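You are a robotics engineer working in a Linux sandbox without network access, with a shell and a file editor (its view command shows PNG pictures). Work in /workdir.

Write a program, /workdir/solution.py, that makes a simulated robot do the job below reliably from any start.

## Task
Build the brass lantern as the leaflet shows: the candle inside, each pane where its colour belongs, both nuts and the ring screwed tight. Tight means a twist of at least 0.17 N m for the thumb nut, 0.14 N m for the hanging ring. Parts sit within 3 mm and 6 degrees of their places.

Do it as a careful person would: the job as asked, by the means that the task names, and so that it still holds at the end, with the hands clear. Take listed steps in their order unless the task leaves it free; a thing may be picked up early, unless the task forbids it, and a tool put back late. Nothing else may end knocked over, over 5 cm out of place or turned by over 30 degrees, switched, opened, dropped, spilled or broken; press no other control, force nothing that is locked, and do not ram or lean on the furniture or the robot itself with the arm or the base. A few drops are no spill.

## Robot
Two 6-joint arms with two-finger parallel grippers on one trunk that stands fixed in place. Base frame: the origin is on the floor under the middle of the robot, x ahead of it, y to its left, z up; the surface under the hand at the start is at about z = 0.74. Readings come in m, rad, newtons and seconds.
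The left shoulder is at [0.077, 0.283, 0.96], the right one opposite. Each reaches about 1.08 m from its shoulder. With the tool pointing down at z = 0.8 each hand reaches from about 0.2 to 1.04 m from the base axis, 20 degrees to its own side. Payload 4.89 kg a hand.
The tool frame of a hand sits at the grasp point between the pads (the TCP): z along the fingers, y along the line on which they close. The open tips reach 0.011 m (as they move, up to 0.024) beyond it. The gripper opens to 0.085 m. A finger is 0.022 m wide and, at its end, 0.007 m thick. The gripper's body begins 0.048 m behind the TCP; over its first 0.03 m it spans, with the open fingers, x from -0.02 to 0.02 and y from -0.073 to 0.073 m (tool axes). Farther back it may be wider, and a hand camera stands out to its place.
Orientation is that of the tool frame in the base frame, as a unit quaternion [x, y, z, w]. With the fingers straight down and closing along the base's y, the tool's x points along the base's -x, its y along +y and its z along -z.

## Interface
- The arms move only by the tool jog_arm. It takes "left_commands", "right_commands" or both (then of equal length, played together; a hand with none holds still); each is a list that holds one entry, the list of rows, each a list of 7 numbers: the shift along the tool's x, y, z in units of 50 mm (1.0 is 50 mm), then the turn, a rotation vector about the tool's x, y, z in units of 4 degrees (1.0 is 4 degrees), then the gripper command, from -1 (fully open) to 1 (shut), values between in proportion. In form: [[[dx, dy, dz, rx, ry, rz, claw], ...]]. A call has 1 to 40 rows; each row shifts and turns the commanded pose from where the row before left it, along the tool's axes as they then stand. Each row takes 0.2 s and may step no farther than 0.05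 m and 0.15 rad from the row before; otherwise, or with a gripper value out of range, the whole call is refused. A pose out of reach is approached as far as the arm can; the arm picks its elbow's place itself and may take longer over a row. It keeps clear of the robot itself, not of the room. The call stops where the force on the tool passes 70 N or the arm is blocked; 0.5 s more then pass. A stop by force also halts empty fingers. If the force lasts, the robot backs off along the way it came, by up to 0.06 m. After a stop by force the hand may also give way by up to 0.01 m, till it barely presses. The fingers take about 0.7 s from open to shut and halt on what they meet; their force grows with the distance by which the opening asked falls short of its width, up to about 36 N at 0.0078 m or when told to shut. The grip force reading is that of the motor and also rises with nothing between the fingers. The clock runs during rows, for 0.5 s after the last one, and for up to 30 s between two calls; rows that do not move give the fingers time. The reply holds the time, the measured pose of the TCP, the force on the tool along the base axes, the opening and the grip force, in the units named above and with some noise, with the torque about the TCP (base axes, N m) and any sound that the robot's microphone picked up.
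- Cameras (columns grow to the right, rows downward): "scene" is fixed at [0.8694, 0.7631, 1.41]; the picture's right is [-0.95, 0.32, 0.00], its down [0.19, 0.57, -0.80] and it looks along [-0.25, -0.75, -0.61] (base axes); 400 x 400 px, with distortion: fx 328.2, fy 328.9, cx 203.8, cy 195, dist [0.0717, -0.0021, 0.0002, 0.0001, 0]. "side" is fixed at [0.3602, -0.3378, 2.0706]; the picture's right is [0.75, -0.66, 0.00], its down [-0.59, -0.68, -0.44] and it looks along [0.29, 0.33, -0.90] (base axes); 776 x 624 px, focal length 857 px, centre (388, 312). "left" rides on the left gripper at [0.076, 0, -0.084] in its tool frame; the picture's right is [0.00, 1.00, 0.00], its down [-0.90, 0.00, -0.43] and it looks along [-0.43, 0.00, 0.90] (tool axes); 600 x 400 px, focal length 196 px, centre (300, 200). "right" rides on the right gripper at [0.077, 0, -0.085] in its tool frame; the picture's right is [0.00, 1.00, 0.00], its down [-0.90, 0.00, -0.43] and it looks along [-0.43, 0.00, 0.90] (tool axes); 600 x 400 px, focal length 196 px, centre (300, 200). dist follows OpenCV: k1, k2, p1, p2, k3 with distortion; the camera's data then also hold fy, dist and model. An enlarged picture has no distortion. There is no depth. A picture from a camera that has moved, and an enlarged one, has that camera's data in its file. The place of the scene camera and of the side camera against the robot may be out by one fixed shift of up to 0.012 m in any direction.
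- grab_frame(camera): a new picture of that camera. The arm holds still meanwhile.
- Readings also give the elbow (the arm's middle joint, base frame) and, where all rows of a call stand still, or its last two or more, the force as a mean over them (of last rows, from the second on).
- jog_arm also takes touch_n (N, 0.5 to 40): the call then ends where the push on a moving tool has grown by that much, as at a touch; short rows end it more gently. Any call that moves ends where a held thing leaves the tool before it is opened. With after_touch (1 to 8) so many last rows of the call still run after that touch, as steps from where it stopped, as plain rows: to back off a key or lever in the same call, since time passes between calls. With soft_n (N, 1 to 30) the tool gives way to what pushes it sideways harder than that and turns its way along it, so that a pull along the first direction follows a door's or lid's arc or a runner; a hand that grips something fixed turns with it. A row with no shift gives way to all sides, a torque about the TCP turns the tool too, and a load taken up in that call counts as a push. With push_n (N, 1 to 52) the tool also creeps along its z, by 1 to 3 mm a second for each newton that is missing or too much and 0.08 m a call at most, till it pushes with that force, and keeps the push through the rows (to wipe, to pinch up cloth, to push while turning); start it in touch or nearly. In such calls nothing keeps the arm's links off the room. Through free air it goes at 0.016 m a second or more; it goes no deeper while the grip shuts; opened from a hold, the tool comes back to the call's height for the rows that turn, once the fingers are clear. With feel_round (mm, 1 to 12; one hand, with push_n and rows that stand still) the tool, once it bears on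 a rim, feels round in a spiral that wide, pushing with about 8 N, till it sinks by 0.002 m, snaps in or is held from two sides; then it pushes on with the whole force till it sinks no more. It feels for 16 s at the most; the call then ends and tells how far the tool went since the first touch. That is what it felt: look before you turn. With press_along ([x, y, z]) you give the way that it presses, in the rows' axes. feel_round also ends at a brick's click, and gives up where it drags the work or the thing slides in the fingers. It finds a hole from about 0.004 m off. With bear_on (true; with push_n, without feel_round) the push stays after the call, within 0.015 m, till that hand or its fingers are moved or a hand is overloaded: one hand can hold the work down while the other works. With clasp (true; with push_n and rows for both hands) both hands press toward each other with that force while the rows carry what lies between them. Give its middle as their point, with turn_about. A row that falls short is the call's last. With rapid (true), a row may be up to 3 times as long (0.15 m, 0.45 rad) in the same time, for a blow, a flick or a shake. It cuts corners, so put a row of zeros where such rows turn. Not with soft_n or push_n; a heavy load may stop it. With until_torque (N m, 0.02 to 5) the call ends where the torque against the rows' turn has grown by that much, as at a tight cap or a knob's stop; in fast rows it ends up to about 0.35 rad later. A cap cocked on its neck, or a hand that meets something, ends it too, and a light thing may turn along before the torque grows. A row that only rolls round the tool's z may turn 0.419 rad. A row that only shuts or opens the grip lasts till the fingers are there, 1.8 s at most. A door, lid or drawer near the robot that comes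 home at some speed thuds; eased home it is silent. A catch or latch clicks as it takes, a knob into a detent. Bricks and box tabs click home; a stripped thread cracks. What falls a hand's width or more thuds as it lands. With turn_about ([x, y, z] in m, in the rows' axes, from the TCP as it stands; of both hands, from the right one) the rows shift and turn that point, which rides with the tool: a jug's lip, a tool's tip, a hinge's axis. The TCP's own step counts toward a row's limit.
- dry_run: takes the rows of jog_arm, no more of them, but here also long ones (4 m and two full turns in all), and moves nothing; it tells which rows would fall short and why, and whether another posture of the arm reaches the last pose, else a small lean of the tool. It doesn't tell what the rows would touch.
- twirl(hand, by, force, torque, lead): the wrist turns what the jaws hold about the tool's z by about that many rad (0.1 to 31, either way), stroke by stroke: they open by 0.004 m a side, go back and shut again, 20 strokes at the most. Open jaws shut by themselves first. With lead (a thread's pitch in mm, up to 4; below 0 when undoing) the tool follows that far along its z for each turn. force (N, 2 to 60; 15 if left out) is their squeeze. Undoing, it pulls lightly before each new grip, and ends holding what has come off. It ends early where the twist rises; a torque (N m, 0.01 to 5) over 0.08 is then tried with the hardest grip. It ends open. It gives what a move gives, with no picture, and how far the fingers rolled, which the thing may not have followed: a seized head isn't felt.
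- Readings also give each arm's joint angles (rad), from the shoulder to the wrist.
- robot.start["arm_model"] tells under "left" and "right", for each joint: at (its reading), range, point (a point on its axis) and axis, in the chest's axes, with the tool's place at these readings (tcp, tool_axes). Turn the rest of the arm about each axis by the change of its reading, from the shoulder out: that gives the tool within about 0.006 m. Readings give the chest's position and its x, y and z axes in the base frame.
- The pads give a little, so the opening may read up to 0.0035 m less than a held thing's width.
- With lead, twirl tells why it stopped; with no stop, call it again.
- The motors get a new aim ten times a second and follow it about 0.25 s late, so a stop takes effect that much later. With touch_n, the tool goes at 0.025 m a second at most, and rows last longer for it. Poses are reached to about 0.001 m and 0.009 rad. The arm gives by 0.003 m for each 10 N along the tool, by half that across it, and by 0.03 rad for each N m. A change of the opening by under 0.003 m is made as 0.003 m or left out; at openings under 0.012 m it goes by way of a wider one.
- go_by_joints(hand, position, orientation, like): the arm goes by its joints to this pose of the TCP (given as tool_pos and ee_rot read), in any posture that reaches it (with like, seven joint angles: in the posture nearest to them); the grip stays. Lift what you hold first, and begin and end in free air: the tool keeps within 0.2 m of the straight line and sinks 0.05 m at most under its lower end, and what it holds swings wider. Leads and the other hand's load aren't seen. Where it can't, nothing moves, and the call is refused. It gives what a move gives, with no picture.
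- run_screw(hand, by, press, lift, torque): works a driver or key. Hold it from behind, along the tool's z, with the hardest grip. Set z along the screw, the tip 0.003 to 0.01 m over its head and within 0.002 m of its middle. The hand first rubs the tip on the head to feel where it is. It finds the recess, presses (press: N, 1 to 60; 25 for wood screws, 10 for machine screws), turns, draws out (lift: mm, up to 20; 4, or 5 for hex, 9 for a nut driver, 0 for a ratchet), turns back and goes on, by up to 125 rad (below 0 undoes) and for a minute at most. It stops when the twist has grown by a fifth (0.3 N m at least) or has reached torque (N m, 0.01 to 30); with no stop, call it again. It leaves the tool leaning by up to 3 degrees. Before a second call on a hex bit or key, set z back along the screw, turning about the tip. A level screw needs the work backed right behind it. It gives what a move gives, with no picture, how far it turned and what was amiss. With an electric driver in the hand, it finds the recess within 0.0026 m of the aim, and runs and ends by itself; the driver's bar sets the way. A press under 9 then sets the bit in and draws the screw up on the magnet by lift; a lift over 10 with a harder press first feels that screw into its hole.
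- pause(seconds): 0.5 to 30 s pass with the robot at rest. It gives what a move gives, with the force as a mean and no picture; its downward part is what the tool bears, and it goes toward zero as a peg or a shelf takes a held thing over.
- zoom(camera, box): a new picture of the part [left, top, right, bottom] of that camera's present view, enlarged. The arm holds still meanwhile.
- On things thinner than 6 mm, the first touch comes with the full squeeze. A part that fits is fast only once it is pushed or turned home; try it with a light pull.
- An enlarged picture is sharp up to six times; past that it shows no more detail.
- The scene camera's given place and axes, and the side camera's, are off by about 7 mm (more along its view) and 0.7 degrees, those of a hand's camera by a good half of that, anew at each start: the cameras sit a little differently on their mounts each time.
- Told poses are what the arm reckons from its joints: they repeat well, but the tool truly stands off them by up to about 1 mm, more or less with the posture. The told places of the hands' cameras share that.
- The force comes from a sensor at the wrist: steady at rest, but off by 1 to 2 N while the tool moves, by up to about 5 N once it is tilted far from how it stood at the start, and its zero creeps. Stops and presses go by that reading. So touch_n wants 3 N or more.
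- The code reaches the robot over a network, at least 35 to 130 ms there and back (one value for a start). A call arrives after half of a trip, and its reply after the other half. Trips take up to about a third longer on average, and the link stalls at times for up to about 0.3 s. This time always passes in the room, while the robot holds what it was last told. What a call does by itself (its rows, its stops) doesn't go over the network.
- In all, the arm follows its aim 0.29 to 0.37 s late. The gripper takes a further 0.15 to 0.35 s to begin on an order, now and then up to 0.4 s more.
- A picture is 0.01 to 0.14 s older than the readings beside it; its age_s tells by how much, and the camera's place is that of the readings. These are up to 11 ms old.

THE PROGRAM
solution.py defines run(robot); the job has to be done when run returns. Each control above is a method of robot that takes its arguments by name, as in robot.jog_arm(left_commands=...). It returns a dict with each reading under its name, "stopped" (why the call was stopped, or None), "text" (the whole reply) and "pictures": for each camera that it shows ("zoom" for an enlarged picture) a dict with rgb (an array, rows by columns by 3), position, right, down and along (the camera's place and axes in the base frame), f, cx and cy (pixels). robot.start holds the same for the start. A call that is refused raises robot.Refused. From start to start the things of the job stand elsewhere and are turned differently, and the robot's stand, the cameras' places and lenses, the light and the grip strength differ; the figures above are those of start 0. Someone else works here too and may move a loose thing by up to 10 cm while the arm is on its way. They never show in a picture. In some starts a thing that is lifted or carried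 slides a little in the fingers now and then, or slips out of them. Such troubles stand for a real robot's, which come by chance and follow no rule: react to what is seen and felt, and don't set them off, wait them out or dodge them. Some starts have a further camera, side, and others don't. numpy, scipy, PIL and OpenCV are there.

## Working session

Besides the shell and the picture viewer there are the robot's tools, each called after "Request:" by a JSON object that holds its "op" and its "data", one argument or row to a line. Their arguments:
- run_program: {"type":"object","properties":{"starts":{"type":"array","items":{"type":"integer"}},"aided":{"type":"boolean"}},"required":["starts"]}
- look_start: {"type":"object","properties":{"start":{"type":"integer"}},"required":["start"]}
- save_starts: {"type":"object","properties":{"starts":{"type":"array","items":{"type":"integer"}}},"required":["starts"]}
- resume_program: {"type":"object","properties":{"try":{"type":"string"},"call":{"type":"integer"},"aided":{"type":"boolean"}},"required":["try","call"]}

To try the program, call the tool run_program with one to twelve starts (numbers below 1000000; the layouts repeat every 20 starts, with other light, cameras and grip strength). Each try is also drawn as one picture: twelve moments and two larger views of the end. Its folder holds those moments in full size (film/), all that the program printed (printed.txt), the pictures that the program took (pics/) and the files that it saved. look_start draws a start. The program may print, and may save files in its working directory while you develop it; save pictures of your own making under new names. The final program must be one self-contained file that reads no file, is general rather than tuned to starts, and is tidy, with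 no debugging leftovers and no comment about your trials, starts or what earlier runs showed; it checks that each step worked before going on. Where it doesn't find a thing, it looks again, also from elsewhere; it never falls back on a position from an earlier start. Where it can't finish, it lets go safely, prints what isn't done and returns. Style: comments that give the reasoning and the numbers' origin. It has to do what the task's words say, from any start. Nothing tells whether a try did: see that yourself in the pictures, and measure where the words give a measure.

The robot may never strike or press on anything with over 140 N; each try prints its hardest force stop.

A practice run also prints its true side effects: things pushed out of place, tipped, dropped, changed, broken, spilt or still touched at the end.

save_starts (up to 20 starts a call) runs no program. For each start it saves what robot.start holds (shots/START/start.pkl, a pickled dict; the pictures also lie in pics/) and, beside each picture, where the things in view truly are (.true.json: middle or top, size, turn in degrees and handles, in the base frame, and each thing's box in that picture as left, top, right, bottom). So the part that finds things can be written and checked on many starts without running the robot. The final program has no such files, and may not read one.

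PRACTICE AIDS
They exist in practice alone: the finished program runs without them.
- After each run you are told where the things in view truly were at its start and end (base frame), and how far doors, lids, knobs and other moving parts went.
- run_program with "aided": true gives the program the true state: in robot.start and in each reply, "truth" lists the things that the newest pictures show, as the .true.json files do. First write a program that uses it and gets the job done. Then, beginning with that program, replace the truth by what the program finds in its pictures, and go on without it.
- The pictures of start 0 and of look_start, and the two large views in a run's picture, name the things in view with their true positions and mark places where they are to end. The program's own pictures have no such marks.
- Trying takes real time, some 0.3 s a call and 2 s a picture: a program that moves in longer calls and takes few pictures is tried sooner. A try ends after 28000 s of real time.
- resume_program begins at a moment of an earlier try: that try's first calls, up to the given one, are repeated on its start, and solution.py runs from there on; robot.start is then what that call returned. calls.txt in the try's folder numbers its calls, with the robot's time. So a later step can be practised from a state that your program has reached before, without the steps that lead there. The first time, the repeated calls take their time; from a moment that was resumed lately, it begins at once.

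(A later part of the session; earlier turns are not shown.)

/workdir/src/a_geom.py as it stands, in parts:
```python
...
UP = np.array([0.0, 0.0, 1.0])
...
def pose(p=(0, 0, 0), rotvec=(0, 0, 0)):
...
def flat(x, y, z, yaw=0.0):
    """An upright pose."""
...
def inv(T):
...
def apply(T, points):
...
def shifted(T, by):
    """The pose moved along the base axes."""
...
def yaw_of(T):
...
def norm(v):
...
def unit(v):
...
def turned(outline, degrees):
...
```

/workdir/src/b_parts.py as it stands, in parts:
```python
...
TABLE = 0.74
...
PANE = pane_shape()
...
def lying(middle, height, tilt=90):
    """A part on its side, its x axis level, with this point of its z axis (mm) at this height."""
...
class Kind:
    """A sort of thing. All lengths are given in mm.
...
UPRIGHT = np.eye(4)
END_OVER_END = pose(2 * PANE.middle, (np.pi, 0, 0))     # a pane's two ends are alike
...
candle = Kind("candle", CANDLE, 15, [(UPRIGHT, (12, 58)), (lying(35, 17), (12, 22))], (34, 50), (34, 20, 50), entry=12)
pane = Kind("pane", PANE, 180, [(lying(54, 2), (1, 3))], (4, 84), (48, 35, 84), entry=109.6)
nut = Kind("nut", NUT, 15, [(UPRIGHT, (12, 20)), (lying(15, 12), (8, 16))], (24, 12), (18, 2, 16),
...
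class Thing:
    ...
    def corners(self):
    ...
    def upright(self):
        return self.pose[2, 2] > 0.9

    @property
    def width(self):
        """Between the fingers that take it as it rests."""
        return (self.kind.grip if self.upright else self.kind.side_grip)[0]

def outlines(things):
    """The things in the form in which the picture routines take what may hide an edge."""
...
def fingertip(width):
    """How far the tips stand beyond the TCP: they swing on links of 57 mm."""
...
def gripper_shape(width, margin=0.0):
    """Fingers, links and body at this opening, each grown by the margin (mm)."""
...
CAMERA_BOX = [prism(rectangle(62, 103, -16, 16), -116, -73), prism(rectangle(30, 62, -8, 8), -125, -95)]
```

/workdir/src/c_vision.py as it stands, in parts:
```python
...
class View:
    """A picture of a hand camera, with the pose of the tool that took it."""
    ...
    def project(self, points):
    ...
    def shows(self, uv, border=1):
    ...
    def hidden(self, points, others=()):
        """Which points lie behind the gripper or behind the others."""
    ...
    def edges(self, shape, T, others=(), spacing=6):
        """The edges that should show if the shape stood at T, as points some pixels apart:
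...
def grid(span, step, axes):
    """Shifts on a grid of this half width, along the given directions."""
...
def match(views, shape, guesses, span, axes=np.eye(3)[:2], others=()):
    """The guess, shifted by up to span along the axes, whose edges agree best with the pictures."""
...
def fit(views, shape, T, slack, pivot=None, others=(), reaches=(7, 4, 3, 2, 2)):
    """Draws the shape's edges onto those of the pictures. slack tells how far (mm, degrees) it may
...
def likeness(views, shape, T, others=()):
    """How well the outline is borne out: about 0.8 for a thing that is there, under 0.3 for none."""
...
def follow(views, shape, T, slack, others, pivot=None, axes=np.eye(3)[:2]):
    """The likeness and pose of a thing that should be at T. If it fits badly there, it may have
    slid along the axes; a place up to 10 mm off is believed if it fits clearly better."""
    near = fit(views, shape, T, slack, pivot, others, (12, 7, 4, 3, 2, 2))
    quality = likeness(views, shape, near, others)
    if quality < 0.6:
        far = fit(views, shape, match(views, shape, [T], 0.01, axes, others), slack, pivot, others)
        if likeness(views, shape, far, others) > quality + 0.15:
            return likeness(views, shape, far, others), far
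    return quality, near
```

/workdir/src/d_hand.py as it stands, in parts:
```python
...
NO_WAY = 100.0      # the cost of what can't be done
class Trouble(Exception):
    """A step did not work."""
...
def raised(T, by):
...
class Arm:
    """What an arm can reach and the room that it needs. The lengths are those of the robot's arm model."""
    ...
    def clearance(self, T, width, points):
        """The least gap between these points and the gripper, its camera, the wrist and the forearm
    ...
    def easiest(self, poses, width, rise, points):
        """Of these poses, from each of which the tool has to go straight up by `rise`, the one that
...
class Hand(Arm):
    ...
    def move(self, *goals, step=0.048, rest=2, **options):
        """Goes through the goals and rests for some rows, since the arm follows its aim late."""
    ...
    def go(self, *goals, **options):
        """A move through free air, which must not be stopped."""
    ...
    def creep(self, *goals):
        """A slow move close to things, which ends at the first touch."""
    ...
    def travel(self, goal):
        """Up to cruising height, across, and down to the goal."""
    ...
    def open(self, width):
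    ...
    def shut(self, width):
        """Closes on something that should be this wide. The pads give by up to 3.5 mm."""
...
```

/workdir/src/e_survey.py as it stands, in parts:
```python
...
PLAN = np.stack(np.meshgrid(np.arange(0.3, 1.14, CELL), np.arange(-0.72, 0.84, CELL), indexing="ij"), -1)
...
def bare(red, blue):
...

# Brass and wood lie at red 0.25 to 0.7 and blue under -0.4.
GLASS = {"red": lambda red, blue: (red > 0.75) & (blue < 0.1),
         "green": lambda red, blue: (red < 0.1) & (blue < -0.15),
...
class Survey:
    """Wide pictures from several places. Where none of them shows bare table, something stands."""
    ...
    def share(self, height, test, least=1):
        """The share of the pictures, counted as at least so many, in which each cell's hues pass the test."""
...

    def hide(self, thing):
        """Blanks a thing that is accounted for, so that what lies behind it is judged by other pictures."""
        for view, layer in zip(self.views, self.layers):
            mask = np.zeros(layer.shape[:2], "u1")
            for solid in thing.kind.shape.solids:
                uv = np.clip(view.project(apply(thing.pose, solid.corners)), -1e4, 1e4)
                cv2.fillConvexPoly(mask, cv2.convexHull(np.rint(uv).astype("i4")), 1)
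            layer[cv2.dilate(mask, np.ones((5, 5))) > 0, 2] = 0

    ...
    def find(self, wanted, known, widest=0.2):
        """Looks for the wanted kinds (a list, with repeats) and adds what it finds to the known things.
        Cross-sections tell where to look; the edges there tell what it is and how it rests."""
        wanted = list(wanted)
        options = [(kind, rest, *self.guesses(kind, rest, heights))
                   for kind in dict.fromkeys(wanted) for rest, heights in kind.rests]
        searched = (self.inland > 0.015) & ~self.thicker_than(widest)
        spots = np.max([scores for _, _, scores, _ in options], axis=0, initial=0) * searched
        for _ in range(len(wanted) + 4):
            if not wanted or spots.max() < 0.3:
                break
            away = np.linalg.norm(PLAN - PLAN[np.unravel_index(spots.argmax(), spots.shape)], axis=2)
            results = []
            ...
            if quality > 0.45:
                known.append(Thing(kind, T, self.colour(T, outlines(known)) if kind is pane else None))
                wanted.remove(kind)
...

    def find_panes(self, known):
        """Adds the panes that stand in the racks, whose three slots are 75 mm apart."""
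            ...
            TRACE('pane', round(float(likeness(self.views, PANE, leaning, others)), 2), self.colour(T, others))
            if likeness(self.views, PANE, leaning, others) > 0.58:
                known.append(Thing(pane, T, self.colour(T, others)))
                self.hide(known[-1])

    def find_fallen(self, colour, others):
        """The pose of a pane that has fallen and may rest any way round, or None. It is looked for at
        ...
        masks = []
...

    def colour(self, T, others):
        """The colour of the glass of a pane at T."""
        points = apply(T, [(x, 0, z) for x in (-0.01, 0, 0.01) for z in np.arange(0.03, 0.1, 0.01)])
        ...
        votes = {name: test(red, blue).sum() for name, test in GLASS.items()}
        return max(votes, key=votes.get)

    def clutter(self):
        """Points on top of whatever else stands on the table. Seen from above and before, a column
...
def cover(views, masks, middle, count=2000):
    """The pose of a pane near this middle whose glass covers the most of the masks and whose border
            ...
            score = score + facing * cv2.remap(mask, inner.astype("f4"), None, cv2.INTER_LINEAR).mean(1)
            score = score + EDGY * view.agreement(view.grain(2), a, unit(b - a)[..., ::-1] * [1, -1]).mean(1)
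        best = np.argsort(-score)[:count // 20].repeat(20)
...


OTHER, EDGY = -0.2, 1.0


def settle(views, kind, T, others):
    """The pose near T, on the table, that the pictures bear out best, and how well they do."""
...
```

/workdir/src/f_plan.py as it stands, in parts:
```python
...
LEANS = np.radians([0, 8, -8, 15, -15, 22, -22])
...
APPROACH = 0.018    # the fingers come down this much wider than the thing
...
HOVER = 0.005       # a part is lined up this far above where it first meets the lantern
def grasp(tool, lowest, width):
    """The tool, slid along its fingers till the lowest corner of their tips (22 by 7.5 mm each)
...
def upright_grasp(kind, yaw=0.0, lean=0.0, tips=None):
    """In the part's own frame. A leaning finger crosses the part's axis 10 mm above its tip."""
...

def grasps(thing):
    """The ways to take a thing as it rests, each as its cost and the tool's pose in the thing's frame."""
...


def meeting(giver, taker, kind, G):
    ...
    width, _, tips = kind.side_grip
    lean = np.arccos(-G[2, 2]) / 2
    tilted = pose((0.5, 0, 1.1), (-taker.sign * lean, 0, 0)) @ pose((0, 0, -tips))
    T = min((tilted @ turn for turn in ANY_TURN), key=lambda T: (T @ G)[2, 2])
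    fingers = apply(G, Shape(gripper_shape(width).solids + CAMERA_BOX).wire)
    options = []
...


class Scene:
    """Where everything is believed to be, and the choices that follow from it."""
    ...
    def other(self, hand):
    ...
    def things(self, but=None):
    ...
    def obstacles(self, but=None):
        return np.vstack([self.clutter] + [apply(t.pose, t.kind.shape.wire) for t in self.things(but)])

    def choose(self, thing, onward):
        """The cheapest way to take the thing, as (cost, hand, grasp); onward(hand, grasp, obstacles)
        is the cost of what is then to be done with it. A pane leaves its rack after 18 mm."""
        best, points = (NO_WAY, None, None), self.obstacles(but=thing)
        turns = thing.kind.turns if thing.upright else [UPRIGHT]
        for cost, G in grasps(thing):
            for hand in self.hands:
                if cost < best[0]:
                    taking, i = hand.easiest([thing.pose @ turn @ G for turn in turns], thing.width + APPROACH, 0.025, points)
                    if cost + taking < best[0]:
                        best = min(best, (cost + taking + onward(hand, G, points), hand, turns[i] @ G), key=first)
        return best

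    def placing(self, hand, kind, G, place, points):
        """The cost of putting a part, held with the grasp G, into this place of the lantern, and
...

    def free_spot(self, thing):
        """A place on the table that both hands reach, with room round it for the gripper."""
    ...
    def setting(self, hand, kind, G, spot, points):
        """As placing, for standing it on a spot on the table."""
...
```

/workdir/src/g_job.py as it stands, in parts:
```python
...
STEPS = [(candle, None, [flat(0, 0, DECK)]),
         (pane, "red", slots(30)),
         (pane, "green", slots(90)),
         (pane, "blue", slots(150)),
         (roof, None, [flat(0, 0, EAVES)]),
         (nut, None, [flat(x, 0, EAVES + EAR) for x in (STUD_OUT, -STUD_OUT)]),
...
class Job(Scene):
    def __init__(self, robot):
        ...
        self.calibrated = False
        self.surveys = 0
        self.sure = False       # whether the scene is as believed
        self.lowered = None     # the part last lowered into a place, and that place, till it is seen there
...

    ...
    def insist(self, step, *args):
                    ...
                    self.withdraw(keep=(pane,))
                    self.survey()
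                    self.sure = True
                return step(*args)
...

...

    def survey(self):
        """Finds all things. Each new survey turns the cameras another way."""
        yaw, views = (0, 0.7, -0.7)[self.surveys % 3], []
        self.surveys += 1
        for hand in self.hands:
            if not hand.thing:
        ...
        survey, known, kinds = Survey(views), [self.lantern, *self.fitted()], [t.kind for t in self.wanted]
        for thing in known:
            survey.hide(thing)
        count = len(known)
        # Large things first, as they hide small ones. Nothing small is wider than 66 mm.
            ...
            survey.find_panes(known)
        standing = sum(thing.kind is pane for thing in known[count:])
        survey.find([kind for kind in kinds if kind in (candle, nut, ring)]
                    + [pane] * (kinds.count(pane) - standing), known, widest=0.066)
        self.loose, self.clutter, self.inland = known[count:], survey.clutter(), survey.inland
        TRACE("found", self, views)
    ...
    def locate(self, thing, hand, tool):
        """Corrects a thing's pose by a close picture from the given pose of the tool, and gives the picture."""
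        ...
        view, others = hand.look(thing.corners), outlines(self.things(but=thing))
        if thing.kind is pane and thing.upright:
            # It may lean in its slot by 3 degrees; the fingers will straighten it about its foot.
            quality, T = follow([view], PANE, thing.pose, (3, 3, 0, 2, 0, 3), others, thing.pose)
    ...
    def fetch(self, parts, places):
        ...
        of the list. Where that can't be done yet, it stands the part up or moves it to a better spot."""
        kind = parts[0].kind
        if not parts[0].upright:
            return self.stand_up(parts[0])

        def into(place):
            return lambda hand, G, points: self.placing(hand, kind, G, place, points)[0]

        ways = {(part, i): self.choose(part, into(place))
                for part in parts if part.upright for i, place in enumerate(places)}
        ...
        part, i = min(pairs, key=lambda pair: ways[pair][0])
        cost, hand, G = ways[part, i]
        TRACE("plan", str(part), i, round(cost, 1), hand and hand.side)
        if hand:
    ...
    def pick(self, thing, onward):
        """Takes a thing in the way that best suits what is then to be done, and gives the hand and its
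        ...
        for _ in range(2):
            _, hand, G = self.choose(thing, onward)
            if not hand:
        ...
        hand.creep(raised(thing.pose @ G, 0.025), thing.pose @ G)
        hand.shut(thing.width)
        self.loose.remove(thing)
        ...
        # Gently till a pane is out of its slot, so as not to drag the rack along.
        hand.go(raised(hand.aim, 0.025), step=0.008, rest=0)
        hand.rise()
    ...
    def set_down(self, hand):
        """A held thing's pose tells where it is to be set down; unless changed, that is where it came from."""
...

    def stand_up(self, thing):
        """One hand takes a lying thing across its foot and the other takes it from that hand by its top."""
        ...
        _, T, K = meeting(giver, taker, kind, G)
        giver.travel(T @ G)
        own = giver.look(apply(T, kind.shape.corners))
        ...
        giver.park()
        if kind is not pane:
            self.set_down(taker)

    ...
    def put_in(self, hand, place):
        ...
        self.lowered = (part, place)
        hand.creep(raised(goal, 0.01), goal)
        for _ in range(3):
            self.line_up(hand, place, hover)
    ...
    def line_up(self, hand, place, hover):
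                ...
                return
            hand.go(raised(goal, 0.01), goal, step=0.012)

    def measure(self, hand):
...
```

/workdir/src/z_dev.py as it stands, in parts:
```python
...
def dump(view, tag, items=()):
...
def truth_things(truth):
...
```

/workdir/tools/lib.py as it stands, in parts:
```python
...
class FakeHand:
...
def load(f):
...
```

View /tmp/a.png

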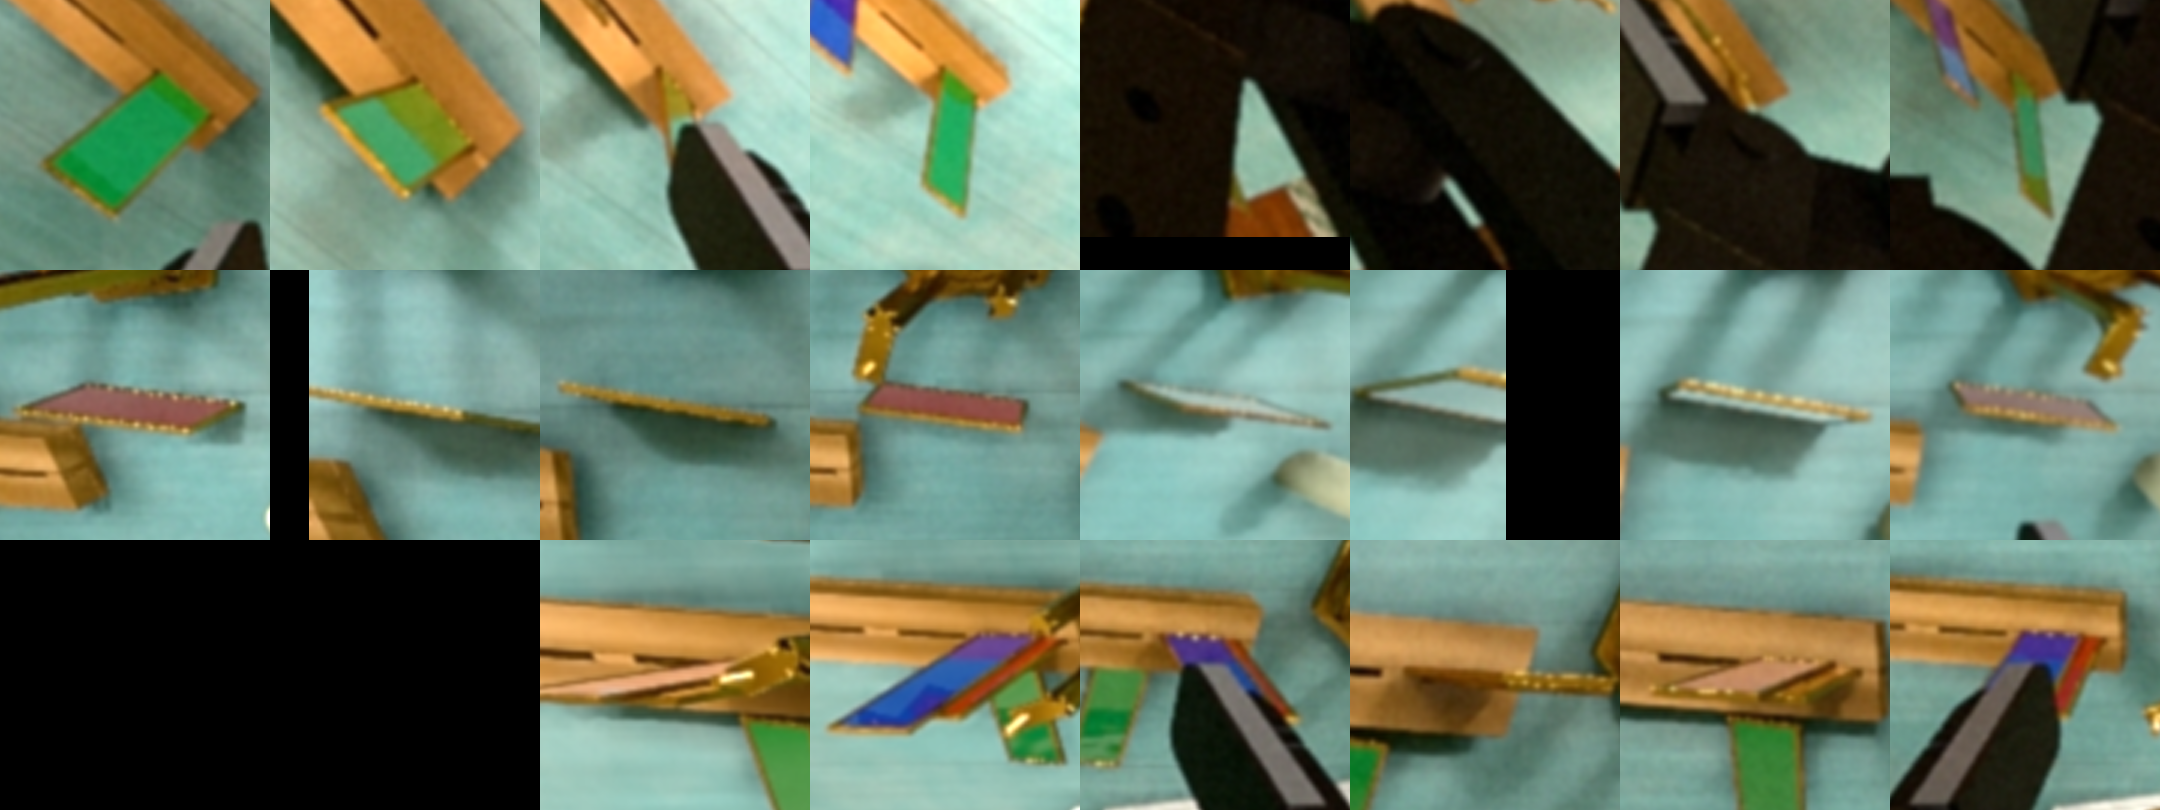

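```bash
cd /workdir && python3 - <<'E'
def sub(p,pairs):
    s=open(p).read()
    for a,b in pairs:
        assert s.count(a)==1,(p,a,s.count(a))
        s=s.replace(a,b)
    open(p,'w').write(s)
s=open('src/e_survey.py').read()
a=s.index("    def find_fallen"); b=s.index("    def colour(self")
sub('src/e_survey.py',[(s[a:b],'''    def find_fallen(self, colour, known):
        """Adds a pane that has fallen and may rest any way round. It is looked for at the places
        where the pictures agree most on its colour, with table behind them."""
        test, others, heights = GLASS[colour], outlines(known), np.arange(0.002, 0.12, 0.012)
        votes = np.array([cv2.blur(self.share(h, test, 3), (7, 7)) * (self.inland > 0.03 + 2 * h) for h in heights])
        # Bare table speaks against the glass. Other colours hardly do: they may hide it or shine through.
        masks = [np.select([test(red, blue), bare(red, blue)], [1, -1], -0.2).astype("f4") * shown
                 for red, blue, shown in (np.moveaxis(layer, -1, 0) for layer in self.layers)]
        results = []
        for _ in range(5):
            level, *cell = np.unravel_index(votes.argmax(), votes.shape)
            spot = PLAN[tuple(cell)]
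            T = cover(self.views, masks, (*spot, TABLE + heights[level]))
            T = fit(self.views, PANE, T, (2, 2, 2, 4, 4, 4), others=others, reaches=(3, 2, 2, 2))
            results.append((likeness(self.views, PANE, T, others) * (self.colour(T, others) == colour), T))
            TRACE('fallen', colour, round(votes.max(), 2), spot, round(heights[level], 3), round(float(likeness(self.views, PANE, T, others)), 2), self.colour(T, others))
            votes[:, np.linalg.norm(PLAN - spot, axis=2) < 0.03] = 0
        quality, T = max(results, key=first)
        if quality > 0.55:
            if apply(T, PANE.corners)[:, 2].max() < TABLE + 0.011:
                T = flat(*apply(T, PANE.middle)[:2], TABLE, yaw_of(T)) @ lying(54, 2)
            known.append(Thing(pane, T if T[2, 2] > 0 else T @ END_OVER_END, colour))
            self.hide(known[-1])

'''),
('''        """The colour of the glass of a pane at T."""''','''        """The colour of the glass of a pane at T; None if less than a tenth of it shows one."""'''),
('''        return max(votes, key=votes.get)''','''        return max(votes, key=votes.get) if max(votes.values()) > len(red) / 10 else None'''),
('''# Brass and wood lie at red 0.25 to 0.7 and blue under -0.4.
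GLASS = {"red": lambda red, blue: (red > 0.75) & (blue < 0.1),''','''# Brass and wood lie at red 0.25 to 0.7 and blue under -0.2. Glass pales where it is seen at a slant.
GLASS = {"red": lambda red, blue: (red > min(0.55 - 0.5 * blue, 0.8)) & (blue < 0.1),'''.replace("min(0.55 - 0.5 * blue, 0.8)","np.minimum(0.55 - 0.5 * blue, 0.8)")),
("score = score + EDGY * view","score = score + view"),
("OTHER, EDGY = -0.2, 1.0\n\n\n",""),
("known.append(Thing(kind, T, self.colour(T, outlines(known)) if kind is pane else None))","known.append(Thing(kind, T))"),
('''            if likeness(self.views, PANE, leaning, others) > 0.58:
''','''            if likeness(self.views, PANE, leaning, others) > 0.58 and self.colour(T, others):
'''),
])
sub('src/b_parts.py',[
('''pane = Kind("pane", PANE, 180, [(lying(54, 2), (1, 3))],''','''pane = Kind("pane", PANE, 180, [],'''),
('''        return self.pose[2, 2] > 0.9

    @property
    def width(self):
        """Between the fingers that take it as it rests."""
        return (self.kind.grip if self.upright else self.kind.side_grip)[0]''','''        return self.pose[2, 2] > 0.75

    @property
    def prone(self):
        """Lying, and not on one of a pane's long edges."""
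        return not self.upright and abs(self.pose[2, 1]) > abs(self.pose[2, 0])

    @property
    def width(self):
        """Between the fingers that take it as it rests."""
        return (self.kind.side_grip if self.prone else self.kind.grip)[0]'''),
])
s=open('src/f_plan.py').read()
a=s.index("def grasps(thing)"); b=s.index("    lean = np.arccos(-G[2, 2]) / 2")
sub('src/f_plan.py',[(s[a:b],'''def uphill(axis):
    """The steepest way up at right angles to the axis."""
    return unit(UP - axis[2] * axis)


def grasps(thing):
    """The ways to take a thing as it rests, each as its cost, the turns that leave the thing alike,
    and the tool's pose in the thing so turned."""
    kind, out = thing.kind, []
    if thing.upright:
        # The roof's knob is round, so the fingers can close on it from any side.
        yaws = np.radians(np.arange(0, 180, 30) if kind is roof else [0])
        return [(abs(lean) / 0.2, kind.turns, upright_grasp(kind, yaw, lean)) for lean in LEANS for yaw in yaws]
    # Across its foot. The hand may lean along it, and roll round it unless it is a pane.
    ends, rolls = ([UPRIGHT, END_OVER_END], [0]) if kind is pane else ([UPRIGHT], LEANS[:5])
    for end, side, lean, roll in product(ends, (1, -1), LEANS, rolls):
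        T = thing.pose @ end
        point, y = apply(T, (0, 0, kind.side_grip[1])), side * T[:3, 0 if thing.prone else 1]
        tool = pose(point)
        tool[:3, :3] = np.transpose([np.cross(uphill(y), y), y, -uphill(y)])
        # The tips stay 2 mm off the table; a pane, only 4 mm thick, has to do with less.
        lowest, past = (max(TABLE + 0.0005, point[2] - 0.01), 0.001) if kind is pane else (TABLE + 0.002, 0.003)
        tool = grasp(tool @ pose(rotvec=(0, lean, 0)) @ pose(rotvec=(roll, 0, 0)), lowest, thing.width)
        # They must get past its widest place.
        if apply(inv(tool), point)[2] < fingertip(thing.width) - past:
            out.append(((abs(lean) + abs(roll)) / 0.2, [end], inv(T) @ tool))
    return sorted(out, key=first)


def meeting(giver, taker, thing, G):
    """For handing over a thing that was taken lying with the grasp G: the cost, the thing's pose and
    the taker's grasp. The hands lean alike, each to its own side, well above the lantern."""
    kind, tips = thing.kind, thing.kind.side_grip[2]
'''),
("gripper_shape(width).solids + CAMERA_BOX).wire)","gripper_shape(thing.width).solids + CAMERA_BOX).wire)"),
(s[s.index("    def choose(self"):s.index("    def placing(self")],'''    def choose(self, thing, onward):
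        """The cheapest way to take the thing, as (cost, hand, turn, grasp); onward(hand, grasp, obstacles)
        is the cost of what is then to be done with it. A pane leaves its rack after 18 mm."""
        best, points = (NO_WAY, None, None, None), self.obstacles(but=thing)
        for (cost, turns, G), hand in product(grasps(thing), self.hands):
            if cost < best[0]:
                taking, i = hand.easiest([thing.pose @ turn @ G for turn in turns], thing.width + APPROACH, 0.025, points)
                if cost + taking < best[0]:
                    best = min(best, (cost + taking + onward(hand, G, points), hand, turns[i], G), key=first)
        return best

'''),
('''        return np.vstack([self.clutter] + [apply(t.pose, t.kind.shape.wire) for t in self.things(but)])''',
'''        """Points on the edges of all things, and on the racks' tops, on which a finger would find room."""
        points = [apply(t.pose, t.kind.shape.wire) for t in self.things(but)]
        top = grid(1, 0.1, [(0.11, 0, 0), (0, 0.03, 0)]) + 0.026 * UP
        return np.vstack([self.clutter, *points, *(apply(t.pose, top) for t in self.loose if t.kind is rack)])'''),
])
s=open('src/g_job.py').read()
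sub('src/g_job.py',[
("        self.surveys = 0\n",""),
("                    self.survey()\n","                    self.survey((0, 0, 0.7, -0.7)[attempt % 4])\n"),
('''    def survey(self):
        """Finds all things. Each new survey turns the cameras another way."""
        yaw, views = (0, 0.7, -0.7)[self.surveys % 3], []
        self.surveys += 1
''','''    def survey(self, yaw):
        """Finds all things, with the cameras turned this way."""
        views = []
'''),
('''        standing = sum(thing.kind is pane for thing in known[count:])
        survey.find([kind for kind in kinds if kind in (candle, nut, ring)]
                    + [pane] * (kinds.count(pane) - standing), known, widest=0.066)
''','''        for colour in GLASS:
            for _ in range(sum(t.colour == colour for t in self.wanted) - sum(t.colour == colour for t in known[count:])):
                # It may lie on a rack, so only the other panes are blanked.
                whole = Survey(views)
                whole.hide(*(t for t in known if t.kind is pane))
                whole.find_fallen(colour, known)
                survey.hide(known[-1])
        survey.find([kind for kind in kinds if kind in (candle, nut, ring)], known, widest=0.066)
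'''),
('''        for thing in known:
            survey.hide(thing)
''','''        survey.hide(*known)
'''),
("        if thing.kind is pane and thing.upright:\n","        if thing.kind is pane and thing.pose[2, 2] > 0.999:\n"),
('''        kind = parts[0].kind
        if not parts[0].upright:
            return self.stand_up(parts[0])

        def into(place):
            return lambda hand, G, points: self.placing(hand, kind, G, place, points)[0]

''','''        kind = parts[0].kind

        def into(*places):
            return lambda hand, G, points: min(self.placing(hand, kind, G, place, points)[0] for place in places)

        if not parts[0].upright:
            return self.stand_up(parts[0], into(*places) if kind is pane else None)
'''),
("        cost, hand, G = ways[part, i]\n","        _, hand, _, G = ways[part, i]\n"),
('TRACE("plan", str(part), i, round(cost, 1), hand and hand.side)','TRACE("plan", str(part), i, round(ways[part, i][0], 1), hand and hand.side)'),
(s[s.index("            _, hand, G = self.choose(thing, onward)"):s.index("        hand.shut(thing.width)")],'''            _, hand, turn, G = self.choose(thing, onward)
            if not hand:
                raise Trouble(f"no hand can get at the {thing}")
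            thing.pose = thing.pose @ turn
            up = uphill((thing.pose @ G)[:3, 1])
            hand.open(thing.width + APPROACH)
            self.locate(thing, hand, shifted(thing.pose @ G, 0.055 * up))
            if hand.clearance(thing.pose @ G, thing.width + APPROACH, self.obstacles(but=thing)) > 0.008:
                break
        hand.creep(shifted(thing.pose @ G, 0.025 * up), thing.pose @ G)
'''),
("hand.go(raised(hand.aim, 0.025), step=0.008, rest=0)","hand.go(shifted(hand.aim, 0.025 * up), step=0.008, rest=0)"),
(s[s.index("    def stand_up(self"):s.index("        giver.travel(T @ G)")],'''    def stand_up(self, thing, then=None):
        """One hand takes a lying thing across its foot and the other takes it from that hand by its top.
        That hand stands it on the table, unless the cost of something else to be done with it is given."""
        kind, spot = thing.kind, self.free_spot(thing)

        def onward(hand, G, points):
            taker = self.other(hand)
            cost, _, K = meeting(hand, taker, thing, G)
            return cost + (then(taker, K, points) if then else self.setting(taker, kind, K, spot, points)[0])

        giver, G = self.pick(thing, onward)
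        taker = self.other(giver)
        _, T, K = meeting(giver, taker, thing, G)
'''),
('''        if kind is not pane:
            self.set_down(taker)''','''        if not then:
            self.set_down(taker)'''),
('''        hand.creep(raised(goal, 0.01), goal)
        for _ in range(3):''','''        if hand.move(raised(goal, 0.01), goal, step=0.005, touch_n=4):
            # The part may have slid down in the fingers; the pictures will tell.
            hand.go(raised(hand.aim, HOVER))
        for _ in range(3):'''),
("            hand.go(raised(goal, 0.01), goal, step=0.012)\n","            hand.go(raised(goal, 0.01), step=0.012, rest=0)\n            hand.creep(goal)\n"),
])
sub('src/e_survey.py',[
('''    def hide(self, thing):
        """Blanks a thing that is accounted for, so that what lies behind it is judged by other pictures."""
        for view, layer in zip(self.views, self.layers):''','''    def hide(self, *things):
        """Blanks things that are accounted for, so that what lies behind them is judged by other pictures."""
        for thing, (view, layer) in product(things, zip(self.views, self.layers)):''')])
s=open('src/c_vision.py').read()
sub('src/c_vision.py',[(s[s.index("    slid along the axes; a place"):],'''    slid along the axes; a place up to 10 or 25 mm off is believed if it fits clearly better."""
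    near = fit(views, shape, T, slack, pivot, others, (12, 7, 4, 3, 2, 2))
    best = (likeness(views, shape, near, others), near)
    for span, good in ((0.01, 0.6), (0.025, 0.45)):
        if best[0] < good:
            far = fit(views, shape, match(views, shape, [T], span, axes, others), slack, pivot, others)
            quality = likeness(views, shape, far, others)
            best = (quality, far) if quality > best[0] + 0.15 else best
    return best
''')])
E
cat > /tmp/f.py <<'E'
exec(open('/workdir/tools/lib.py').read())
import sys
def TRACE(tag,*a):
    if tag=='fallen': print('   ',*a)
def views_of(run,idx):
    fs=sorted(glob.glob(f'/workdir/runs/{run}/*survey.pkl'))[idx*8:idx*8+8]; hands={}; out=[]
    for f in fs:
        p=pickle.load(open(f,'rb')); h=hands.setdefault(p['side'],FakeHand(p['side'],p['width'],p['mount'])); v=View(p,h); v.p=p; out.append(v)
    return out
ims=[]
for run,idx,cols,shown in [('016_start41',1,'rrggbb',(2,6)),('016_start42',1,'rrggbb',(3,7)),('016_start45',1,'rrggbb',(2,6)),('015_start112',1,'ggbb',(1,2)),('015_start112',2,'gbb',(1,2)),('015_start112',3,'gbb',(1,2))]:
    views=views_of(run,idx); print(run)
    known=[]; s=Survey(views); s.find([frame],known); s.find([roof],known); s.find([rack,rack],known); s.find_panes(known)
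    print([str(t) for t in known])
    want=[dict(r='red',g='green',b='blue')[c] for c in cols]
    for t in known:
        if t.colour in want: want.remove(t.colour)
    s2=Survey(views); s2.hide(*[t for t in known if t.kind is pane])
    for c in want:
        t0=time.time(); n=len(known); s2.find_fallen(c,known)
        if len(known)>n:
            T=known[-1].pose
            tr=[t for v in views for t in (v.p['truth'] or []) if t['name']==c+' pane']
            e=min([(np.array(t['centre'])-known[-1].middle)*1000 for t in tr],key=norm) if tr else None
            print(c,known[-1].middle*1000,'up',T[2,:3],'lowest',round((known[-1].corners[:,2].min()-TABLE)*1000,1),'err',e,round(time.time()-t0,1),'s')
        else: print(c,'NOT FOUND')
    s.hide(*known); s.find([candle,nut,nut,ring],known,widest=0.066)
    pickle.dump(([(t.kind.name,t.pose,t.colour) for t in known],s.clutter(),s.inland),open(f'/tmp/scene_{run}_{idx}.pkl','wb'))
E
python3 /tmp/f.py | grep -v '^    '
```

```text
016_start41
['frame', 'roof', 'rack', 'rack']
red [775.12   2.04 750.84] up [-0.28 -0.96  0.06] lowest -1.2 err [-0.12 -1.04  1.16] 6.5 s
red [706.16 211.38 756.09] up [ 0.05 -0.96  0.26] lowest -1.0 err [-0.16 -1.38 -1.09] 5.7 s
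green [ 748.56 -181.59  760.77] up [-0.02 -0.94  0.34] lowest 0.4 err [ 0.44  0.59 -0.77] 6.7 s
green [665.19 243.55 748.07] up [-0.33  0.94  0.  ] lowest -2.0 err [ 0.81 -2.55  0.93] 6.8 s
blue [736.89 178.73 757.54] up [-0.02 -0.96  0.28] lowest 0.1 err [ 1.11  0.27 -1.54] 6.9 s
blue [785.14 -35.21 761.51] up [-0.02 -0.96  0.29] lowest 3.6 err [ 0.86 -0.79 -2.51] 5.7 s
016_start42
['frame', 'roof', 'rack', 'rack']
red [584.06 284.03 742.  ] up [0. 1. 0.] lowest 0.0 err [0.94 0.97 0.  ] 6.6 s
red [680.75  82.94 766.04] up [1.   0.01 0.  ] lowest 1.8 err [ 1.25 -0.94 -2.04] 5.9 s
green [ 626.24 -160.84  742.  ] up [0. 1. 0.] lowest 0.0 err [-0.24  0.84  0.  ] 5.5 s
green [599.89 390.81 823.39] up [-0.02  0.    1.  ] lowest 28.9 err [ 2.11  3.19 -3.39] 5.6 s
blue [640.88 253.22 759.44] up [-0.02  0.95  0.31] lowest 0.5 err [ 1.12  0.78 -2.44] 6.2 s
blue [651.29 -87.45 764.02] up [-0.32  0.91  0.27] lowest 0.0 err [ 0.71  0.45 -1.02] 6.4 s
016_start45
['frame', 'roof', 'rack', 'rack', 'blue pane']
red [647.33  84.76 759.  ] up [-0.26 -0.95  0.18] lowest 1.3 err [ 0.67  0.24 -1.  ] 6.3 s
red NOT FOUND
green [786.43 139.81 742.  ] up [0. 1. 0.] lowest 0.0 err [-0.43 -0.81  0.  ] 6.0 s
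green [ 852.24 -274.48  742.  ] up [0. 1. 0.] lowest 0.0 err [ 0.76 -0.52  0.  ] 5.7 s
blue [662.11  19.38 764.67] up [1. 0. 0.] lowest 0.6 err [-0.11 -1.38 -0.67] 5.5 s
015_start112
['frame', 'roof', 'rack', 'rack', 'green pane', 'blue pane', 'blue pane']
green [814.67 393.45 795.39] up [ 0.07 -0.15  0.99] lowest 0.3 err None 5.5 s
015_start112
['frame', 'roof', 'rack', 'rack', 'blue pane', 'blue pane']
green [805.63 397.82 811.22] up [ 0.   -0.26  0.97] lowest 18.5 err None 5.4 s
015_start112
['frame', 'roof', 'rack', 'rack', 'blue pane', 'blue pane']
green [805.91 397.23 811.65] up [-0.01  0.25  0.97] lowest 18.7 err None 6.2 s
```

```bash
cd /workdir && cat > /tmp/c.py <<'E'
exec(open('/workdir/tools/lib.py').read())
worst=[]
for run in sorted(glob.glob('/workdir/runs/01[0-6]_*')):
    fs=sorted(glob.glob(run+'/*survey.pkl'))[:8]
    if len(fs)<8: continue
    hands={}; views=[]
    for f in fs:
        p=pickle.load(open(f,'rb')); h=hands.setdefault(p['side'],FakeHand(p['side'],p.get('width',.085))); v=View(p,h); v.p=p; views.append(v)
    tr={(t['name'],tuple(t['centre'])):t for v in views for t in (v.p.get('truth') or [])}
    if not tr: continue
    items=truth_things(tr.values()); s=Survey(views); row=[]
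    for n,sh,T in items:
        if sh is PANE:
            others=[(a,b) for _,a,b in items if b is not T]
            points = apply(T, [(x, 0, z) for x in (-0.01, 0, 0.01) for z in np.arange(0.03, 0.1, 0.01)]); hues=[]
            for view, layer in zip(s.views, s.layers):
                uv = view.project(points); c,r=np.rint(uv[view.shows(uv) & ~view.hidden(points, others)]).astype(int).T; hues+=list(layer[r,c])
            red,blue,_=np.reshape(hues,(-1,3)).T
            v={k:round(float(t(red,blue).mean()),2) for k,t in GLASS.items()}; own=v.pop(n.split()[0]); worst.append((own,max(v.values()),n,run[-11:]))
print(len(worst)); print(sorted(worst)[:8]); print(sorted(worst,key=lambda w:w[0]-w[1])[:8])
E
python3 /tmp/c.py; cat > /tmp/q.py <<'E'
exec(open('/workdir/tools/lib.py').read())
K=dict(frame=frame,roof=roof,rack=rack,pane=pane,candle=candle,nut=nut,ring=ring)
for f in sorted(glob.glob('/tmp/scene_*.pkl')):
    items,clutter,inland=pickle.load(open(f,'rb')); print(f)
    sc=Scene([Arm('left'),Arm('right')]); th=[Thing(K[k],T,c) for k,T,c in items]; sc.lantern=th[0]; sc.loose=th[1:]; sc.clutter=clutter; sc.inland=inland
    for t in sc.loose:
        if t.kind is pane and t.pose[2,2]<0.9999:
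            places=[p for k,c,ps in STEPS if c==t.colour for p in ps]; t0=time.time()
            keep=sc.loose; sc.loose=[u for u in keep if u is t or u.kind is not pane or u.pose[2,2]>0.9999]
            for pl in places:
                into=lambda hand,G,points: sc.placing(hand,pane,G,pl,points)[0]
                def onward(hand,G,points):
                    c,_,Kk=meeting(hand,sc.other(hand),t,G); return c+into(sc.other(hand),Kk,points)
                c,h,turn,G=sc.choose(t,into if t.upright else onward)
                print('  ',t,t.middle*1000,t.pose[2,:3],'cost',round(c,1),h and (h.side,(t.pose@turn@G)[:3,2],round(h.clearance(t.pose@turn@G,t.width+APPROACH,sc.obstacles(but=t))*1000,1)),round(time.time()-t0,1),'s')
            sc.loose=keep
E
python3 /tmp/q.py
```

```text
168
[(0.04, 0.0, 'green pane', '011_start33'), (0.08, 0.0, 'green pane', '011_start37'), (0.09, 0.0, 'red pane', '010_start27'), (0.1, 0.0, 'green pane', '014_start55'), (0.12, 0.0, 'red pane', '011_start32'), (0.15, 0.0, 'green pane', '011_start35'), (0.15, 0.04, 'blue pane', '011_start33'), (0.16, 0.0, 'red pane', '014_start52')]
[(0.04, 0.0, 'green pane', '011_start33'), (0.17, 0.12, 'blue pane', '010_start27'), (0.08, 0.0, 'green pane', '011_start37'), (0.09, 0.0, 'red pane', '010_start27'), (0.1, 0.0, 'green pane', '014_start55'), (0.15, 0.04, 'blue pane', '011_start33'), (0.12, 0.0, 'red pane', '011_start32'), (0.15, 0.0, 'green pane', '011_start35')]
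/tmp/scene_015_start112_1.pkl
   green pane [814.67 393.45 795.39] [ 0.07 -0.15  0.99] cost 1.5 ('left', array([-0.16,  0.03, -0.99]), 50.0) 0.2 s
   green pane [814.67 393.45 795.39] [ 0.07 -0.15  0.99] cost 1.5 ('left', array([-0.16,  0.03, -0.99]), 50.0) 0.3 s
/tmp/scene_015_start112_2.pkl
   green pane [805.63 397.82 811.22] [ 0.   -0.26  0.97] cost 1.7 ('left', array([-0.25,  0.04, -0.97]), 50.0) 0.1 s
   green pane [805.63 397.82 811.22] [ 0.   -0.26  0.97] cost 1.7 ('left', array([-0.25,  0.04, -0.97]), 50.0) 0.2 s
/tmp/scene_015_start112_3.pkl
   green pane [805.91 397.23 811.65] [-0.01  0.25  0.97] cost 1.7 ('left', array([-0.25,  0.03, -0.97]), 50.0) 0.1 s
   green pane [805.91 397.23 811.65] [-0.01  0.25  0.97] cost 1.7 ('left', array([-0.25,  0.03, -0.97]), 50.0) 0.2 s
/tmp/scene_016_start41_1.pkl
   red pane [775.12   2.04 750.84] [-0.28 -0.96  0.06] cost 100.0 None 0.1 s
   red pane [775.12   2.04 750.84] [-0.28 -0.96  0.06] cost 100.0 None 0.2 s
   red pane [706.16 211.38 756.09] [ 0.05 -0.96  0.26] cost 4.4 ('left', array([ 0.01, -0.04, -1.  ]), np.float64(8.9)) 0.8 s
   red pane [706.16 211.38 756.09] [ 0.05 -0.96  0.26] cost 3.5 ('left', array([ 0.01, -0.04, -1.  ]), np.float64(8.9)) 1.4 s
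   green pane [ 748.56 -181.59  760.77] [-0.02 -0.94  0.34] cost 1.5 ('right', array([-0.  ,  0.01, -1.  ]), np.float64(16.9)) 0.4 s
   green pane [ 748.56 -181.59  760.77] [-0.02 -0.94  0.34] cost 1.5 ('right', array([-0.  ,  0.01, -1.  ]), np.float64(16.9)) 0.8 s
   green pane [665.19 243.55 748.07] [-0.33  0.94  0.  ] cost 100.0 None 0.0 s
   green pane [665.19 243.55 748.07] [-0.33  0.94  0.  ] cost 100.0 None 0.0 s
   blue pane [736.89 178.73 757.54] [-0.02 -0.96  0.28] cost 5.0 ('left', array([-0.01,  0.02, -1.  ]), np.float64(6.9)) 0.9 s
   blue pane [736.89 178.73 757.54] [-0.02 -0.96  0.28] cost 4.6 ('left', array([-0.01,  0.02, -1.  ]), np.float64(6.9)) 1.8 s
   blue pane [785.14 -35.21 761.51] [-0.02 -0.96  0.29] cost 100.0 None 1.2 s
   blue pane [785.14 -35.21 761.51] [-0.02 -0.96  0.29] cost 100.0 None 2.4 s
/tmp/scene_016_start42_1.pkl
   red pane [584.06 284.03 742.  ] [0. 1. 0.] cost 2.7 ('left', array([-0.,  0., -1.]), np.float64(35.3)) 0.2 s
   red pane [584.06 284.03 742.  ] [0. 1. 0.] cost 2.8 ('left', array([-0.,  0., -1.]), np.float64(35.3)) 0.4 s
   red pane [680.75  82.94 766.04] [1.   0.01 0.  ] cost 10.9 ('right', array([-0.06, -0.37, -0.93]), np.float64(3.6)) 1.6 s
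   red pane [680.75  82.94 766.04] [1.   0.01 0.  ] cost 11.0 ('right', array([-0.06, -0.37, -0.93]), np.float64(3.6)) 3.3 s
   green pane [ 626.24 -160.84  742.  ] [0. 1. 0.] cost 6.7 ('right', array([ 0., -0., -1.]), np.float64(4.3)) 0.1 s
   green pane [ 626.24 -160.84  742.  ] [0. 1. 0.] cost 6.7 ('right', array([ 0., -0., -1.]), np.float64(4.3)) 0.3 s
   green pane [599.89 390.81 823.39] [-0.02  0.    1.  ] cost 1.3 ('left', array([-0.01,  0.02, -1.  ]), 50.0) 0.1 s
   green pane [599.89 390.81 823.39] [-0.02  0.    1.  ] cost 1.3 ('left', array([-0.01,  0.02, -1.  ]), 50.0) 0.1 s
   blue pane [640.88 253.22 759.44] [-0.02  0.95  0.31] cost 2.6 ('left', array([ 0.01, -0.02, -1.  ]), np.float64(12.1)) 0.7 s
   blue pane [640.88 253.22 759.44] [-0.02  0.95  0.31] cost 3.4 ('left', array([ 0.01, -0.02, -1.  ]), np.float64(12.1)) 1.4 s
   blue pane [651.29 -87.45 764.02] [-0.32  0.91  0.27] cost 100.0 None 0.0 s
   blue pane [651.29 -87.45 764.02] [-0.32  0.91  0.27] cost 100.0 None 0.0 s
/tmp/scene_016_start45_1.pkl
   red pane [647.33  84.76 759.  ] [-0.26 -0.95  0.18] cost 3.2 ('left', array([-0.08,  0.25, -0.96]), np.float64(8.3)) 0.2 s
   red pane [647.33  84.76 759.  ] [-0.26 -0.95  0.18] cost 3.2 ('left', array([-0.08,  0.25, -0.96]), np.float64(8.3)) 0.4 s
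   green pane [786.43 139.81 742.  ] [0. 1. 0.] cost 2.0 ('left', array([-0.,  0., -1.]), np.float64(15.5)) 0.2 s
   green pane [786.43 139.81 742.  ] [0. 1. 0.] cost 2.0 ('left', array([-0.,  0., -1.]), np.float64(15.5)) 0.5 s
   green pane [ 852.24 -274.48  742.  ] [0. 1. 0.] cost 3.4 ('right', array([ 0., -0., -1.]), np.float64(10.2)) 0.1 s
   green pane [ 852.24 -274.48  742.  ] [0. 1. 0.] cost 3.6 ('right', array([ 0., -0., -1.]), np.float64(10.2)) 0.2 s
   blue pane [662.11  19.38 764.67] [1. 0. 0.] cost 100.0 None 1.2 s
   blue pane [662.11  19.38 764.67] [1. 0. 0.] cost 100.0 None 2.3 s
```

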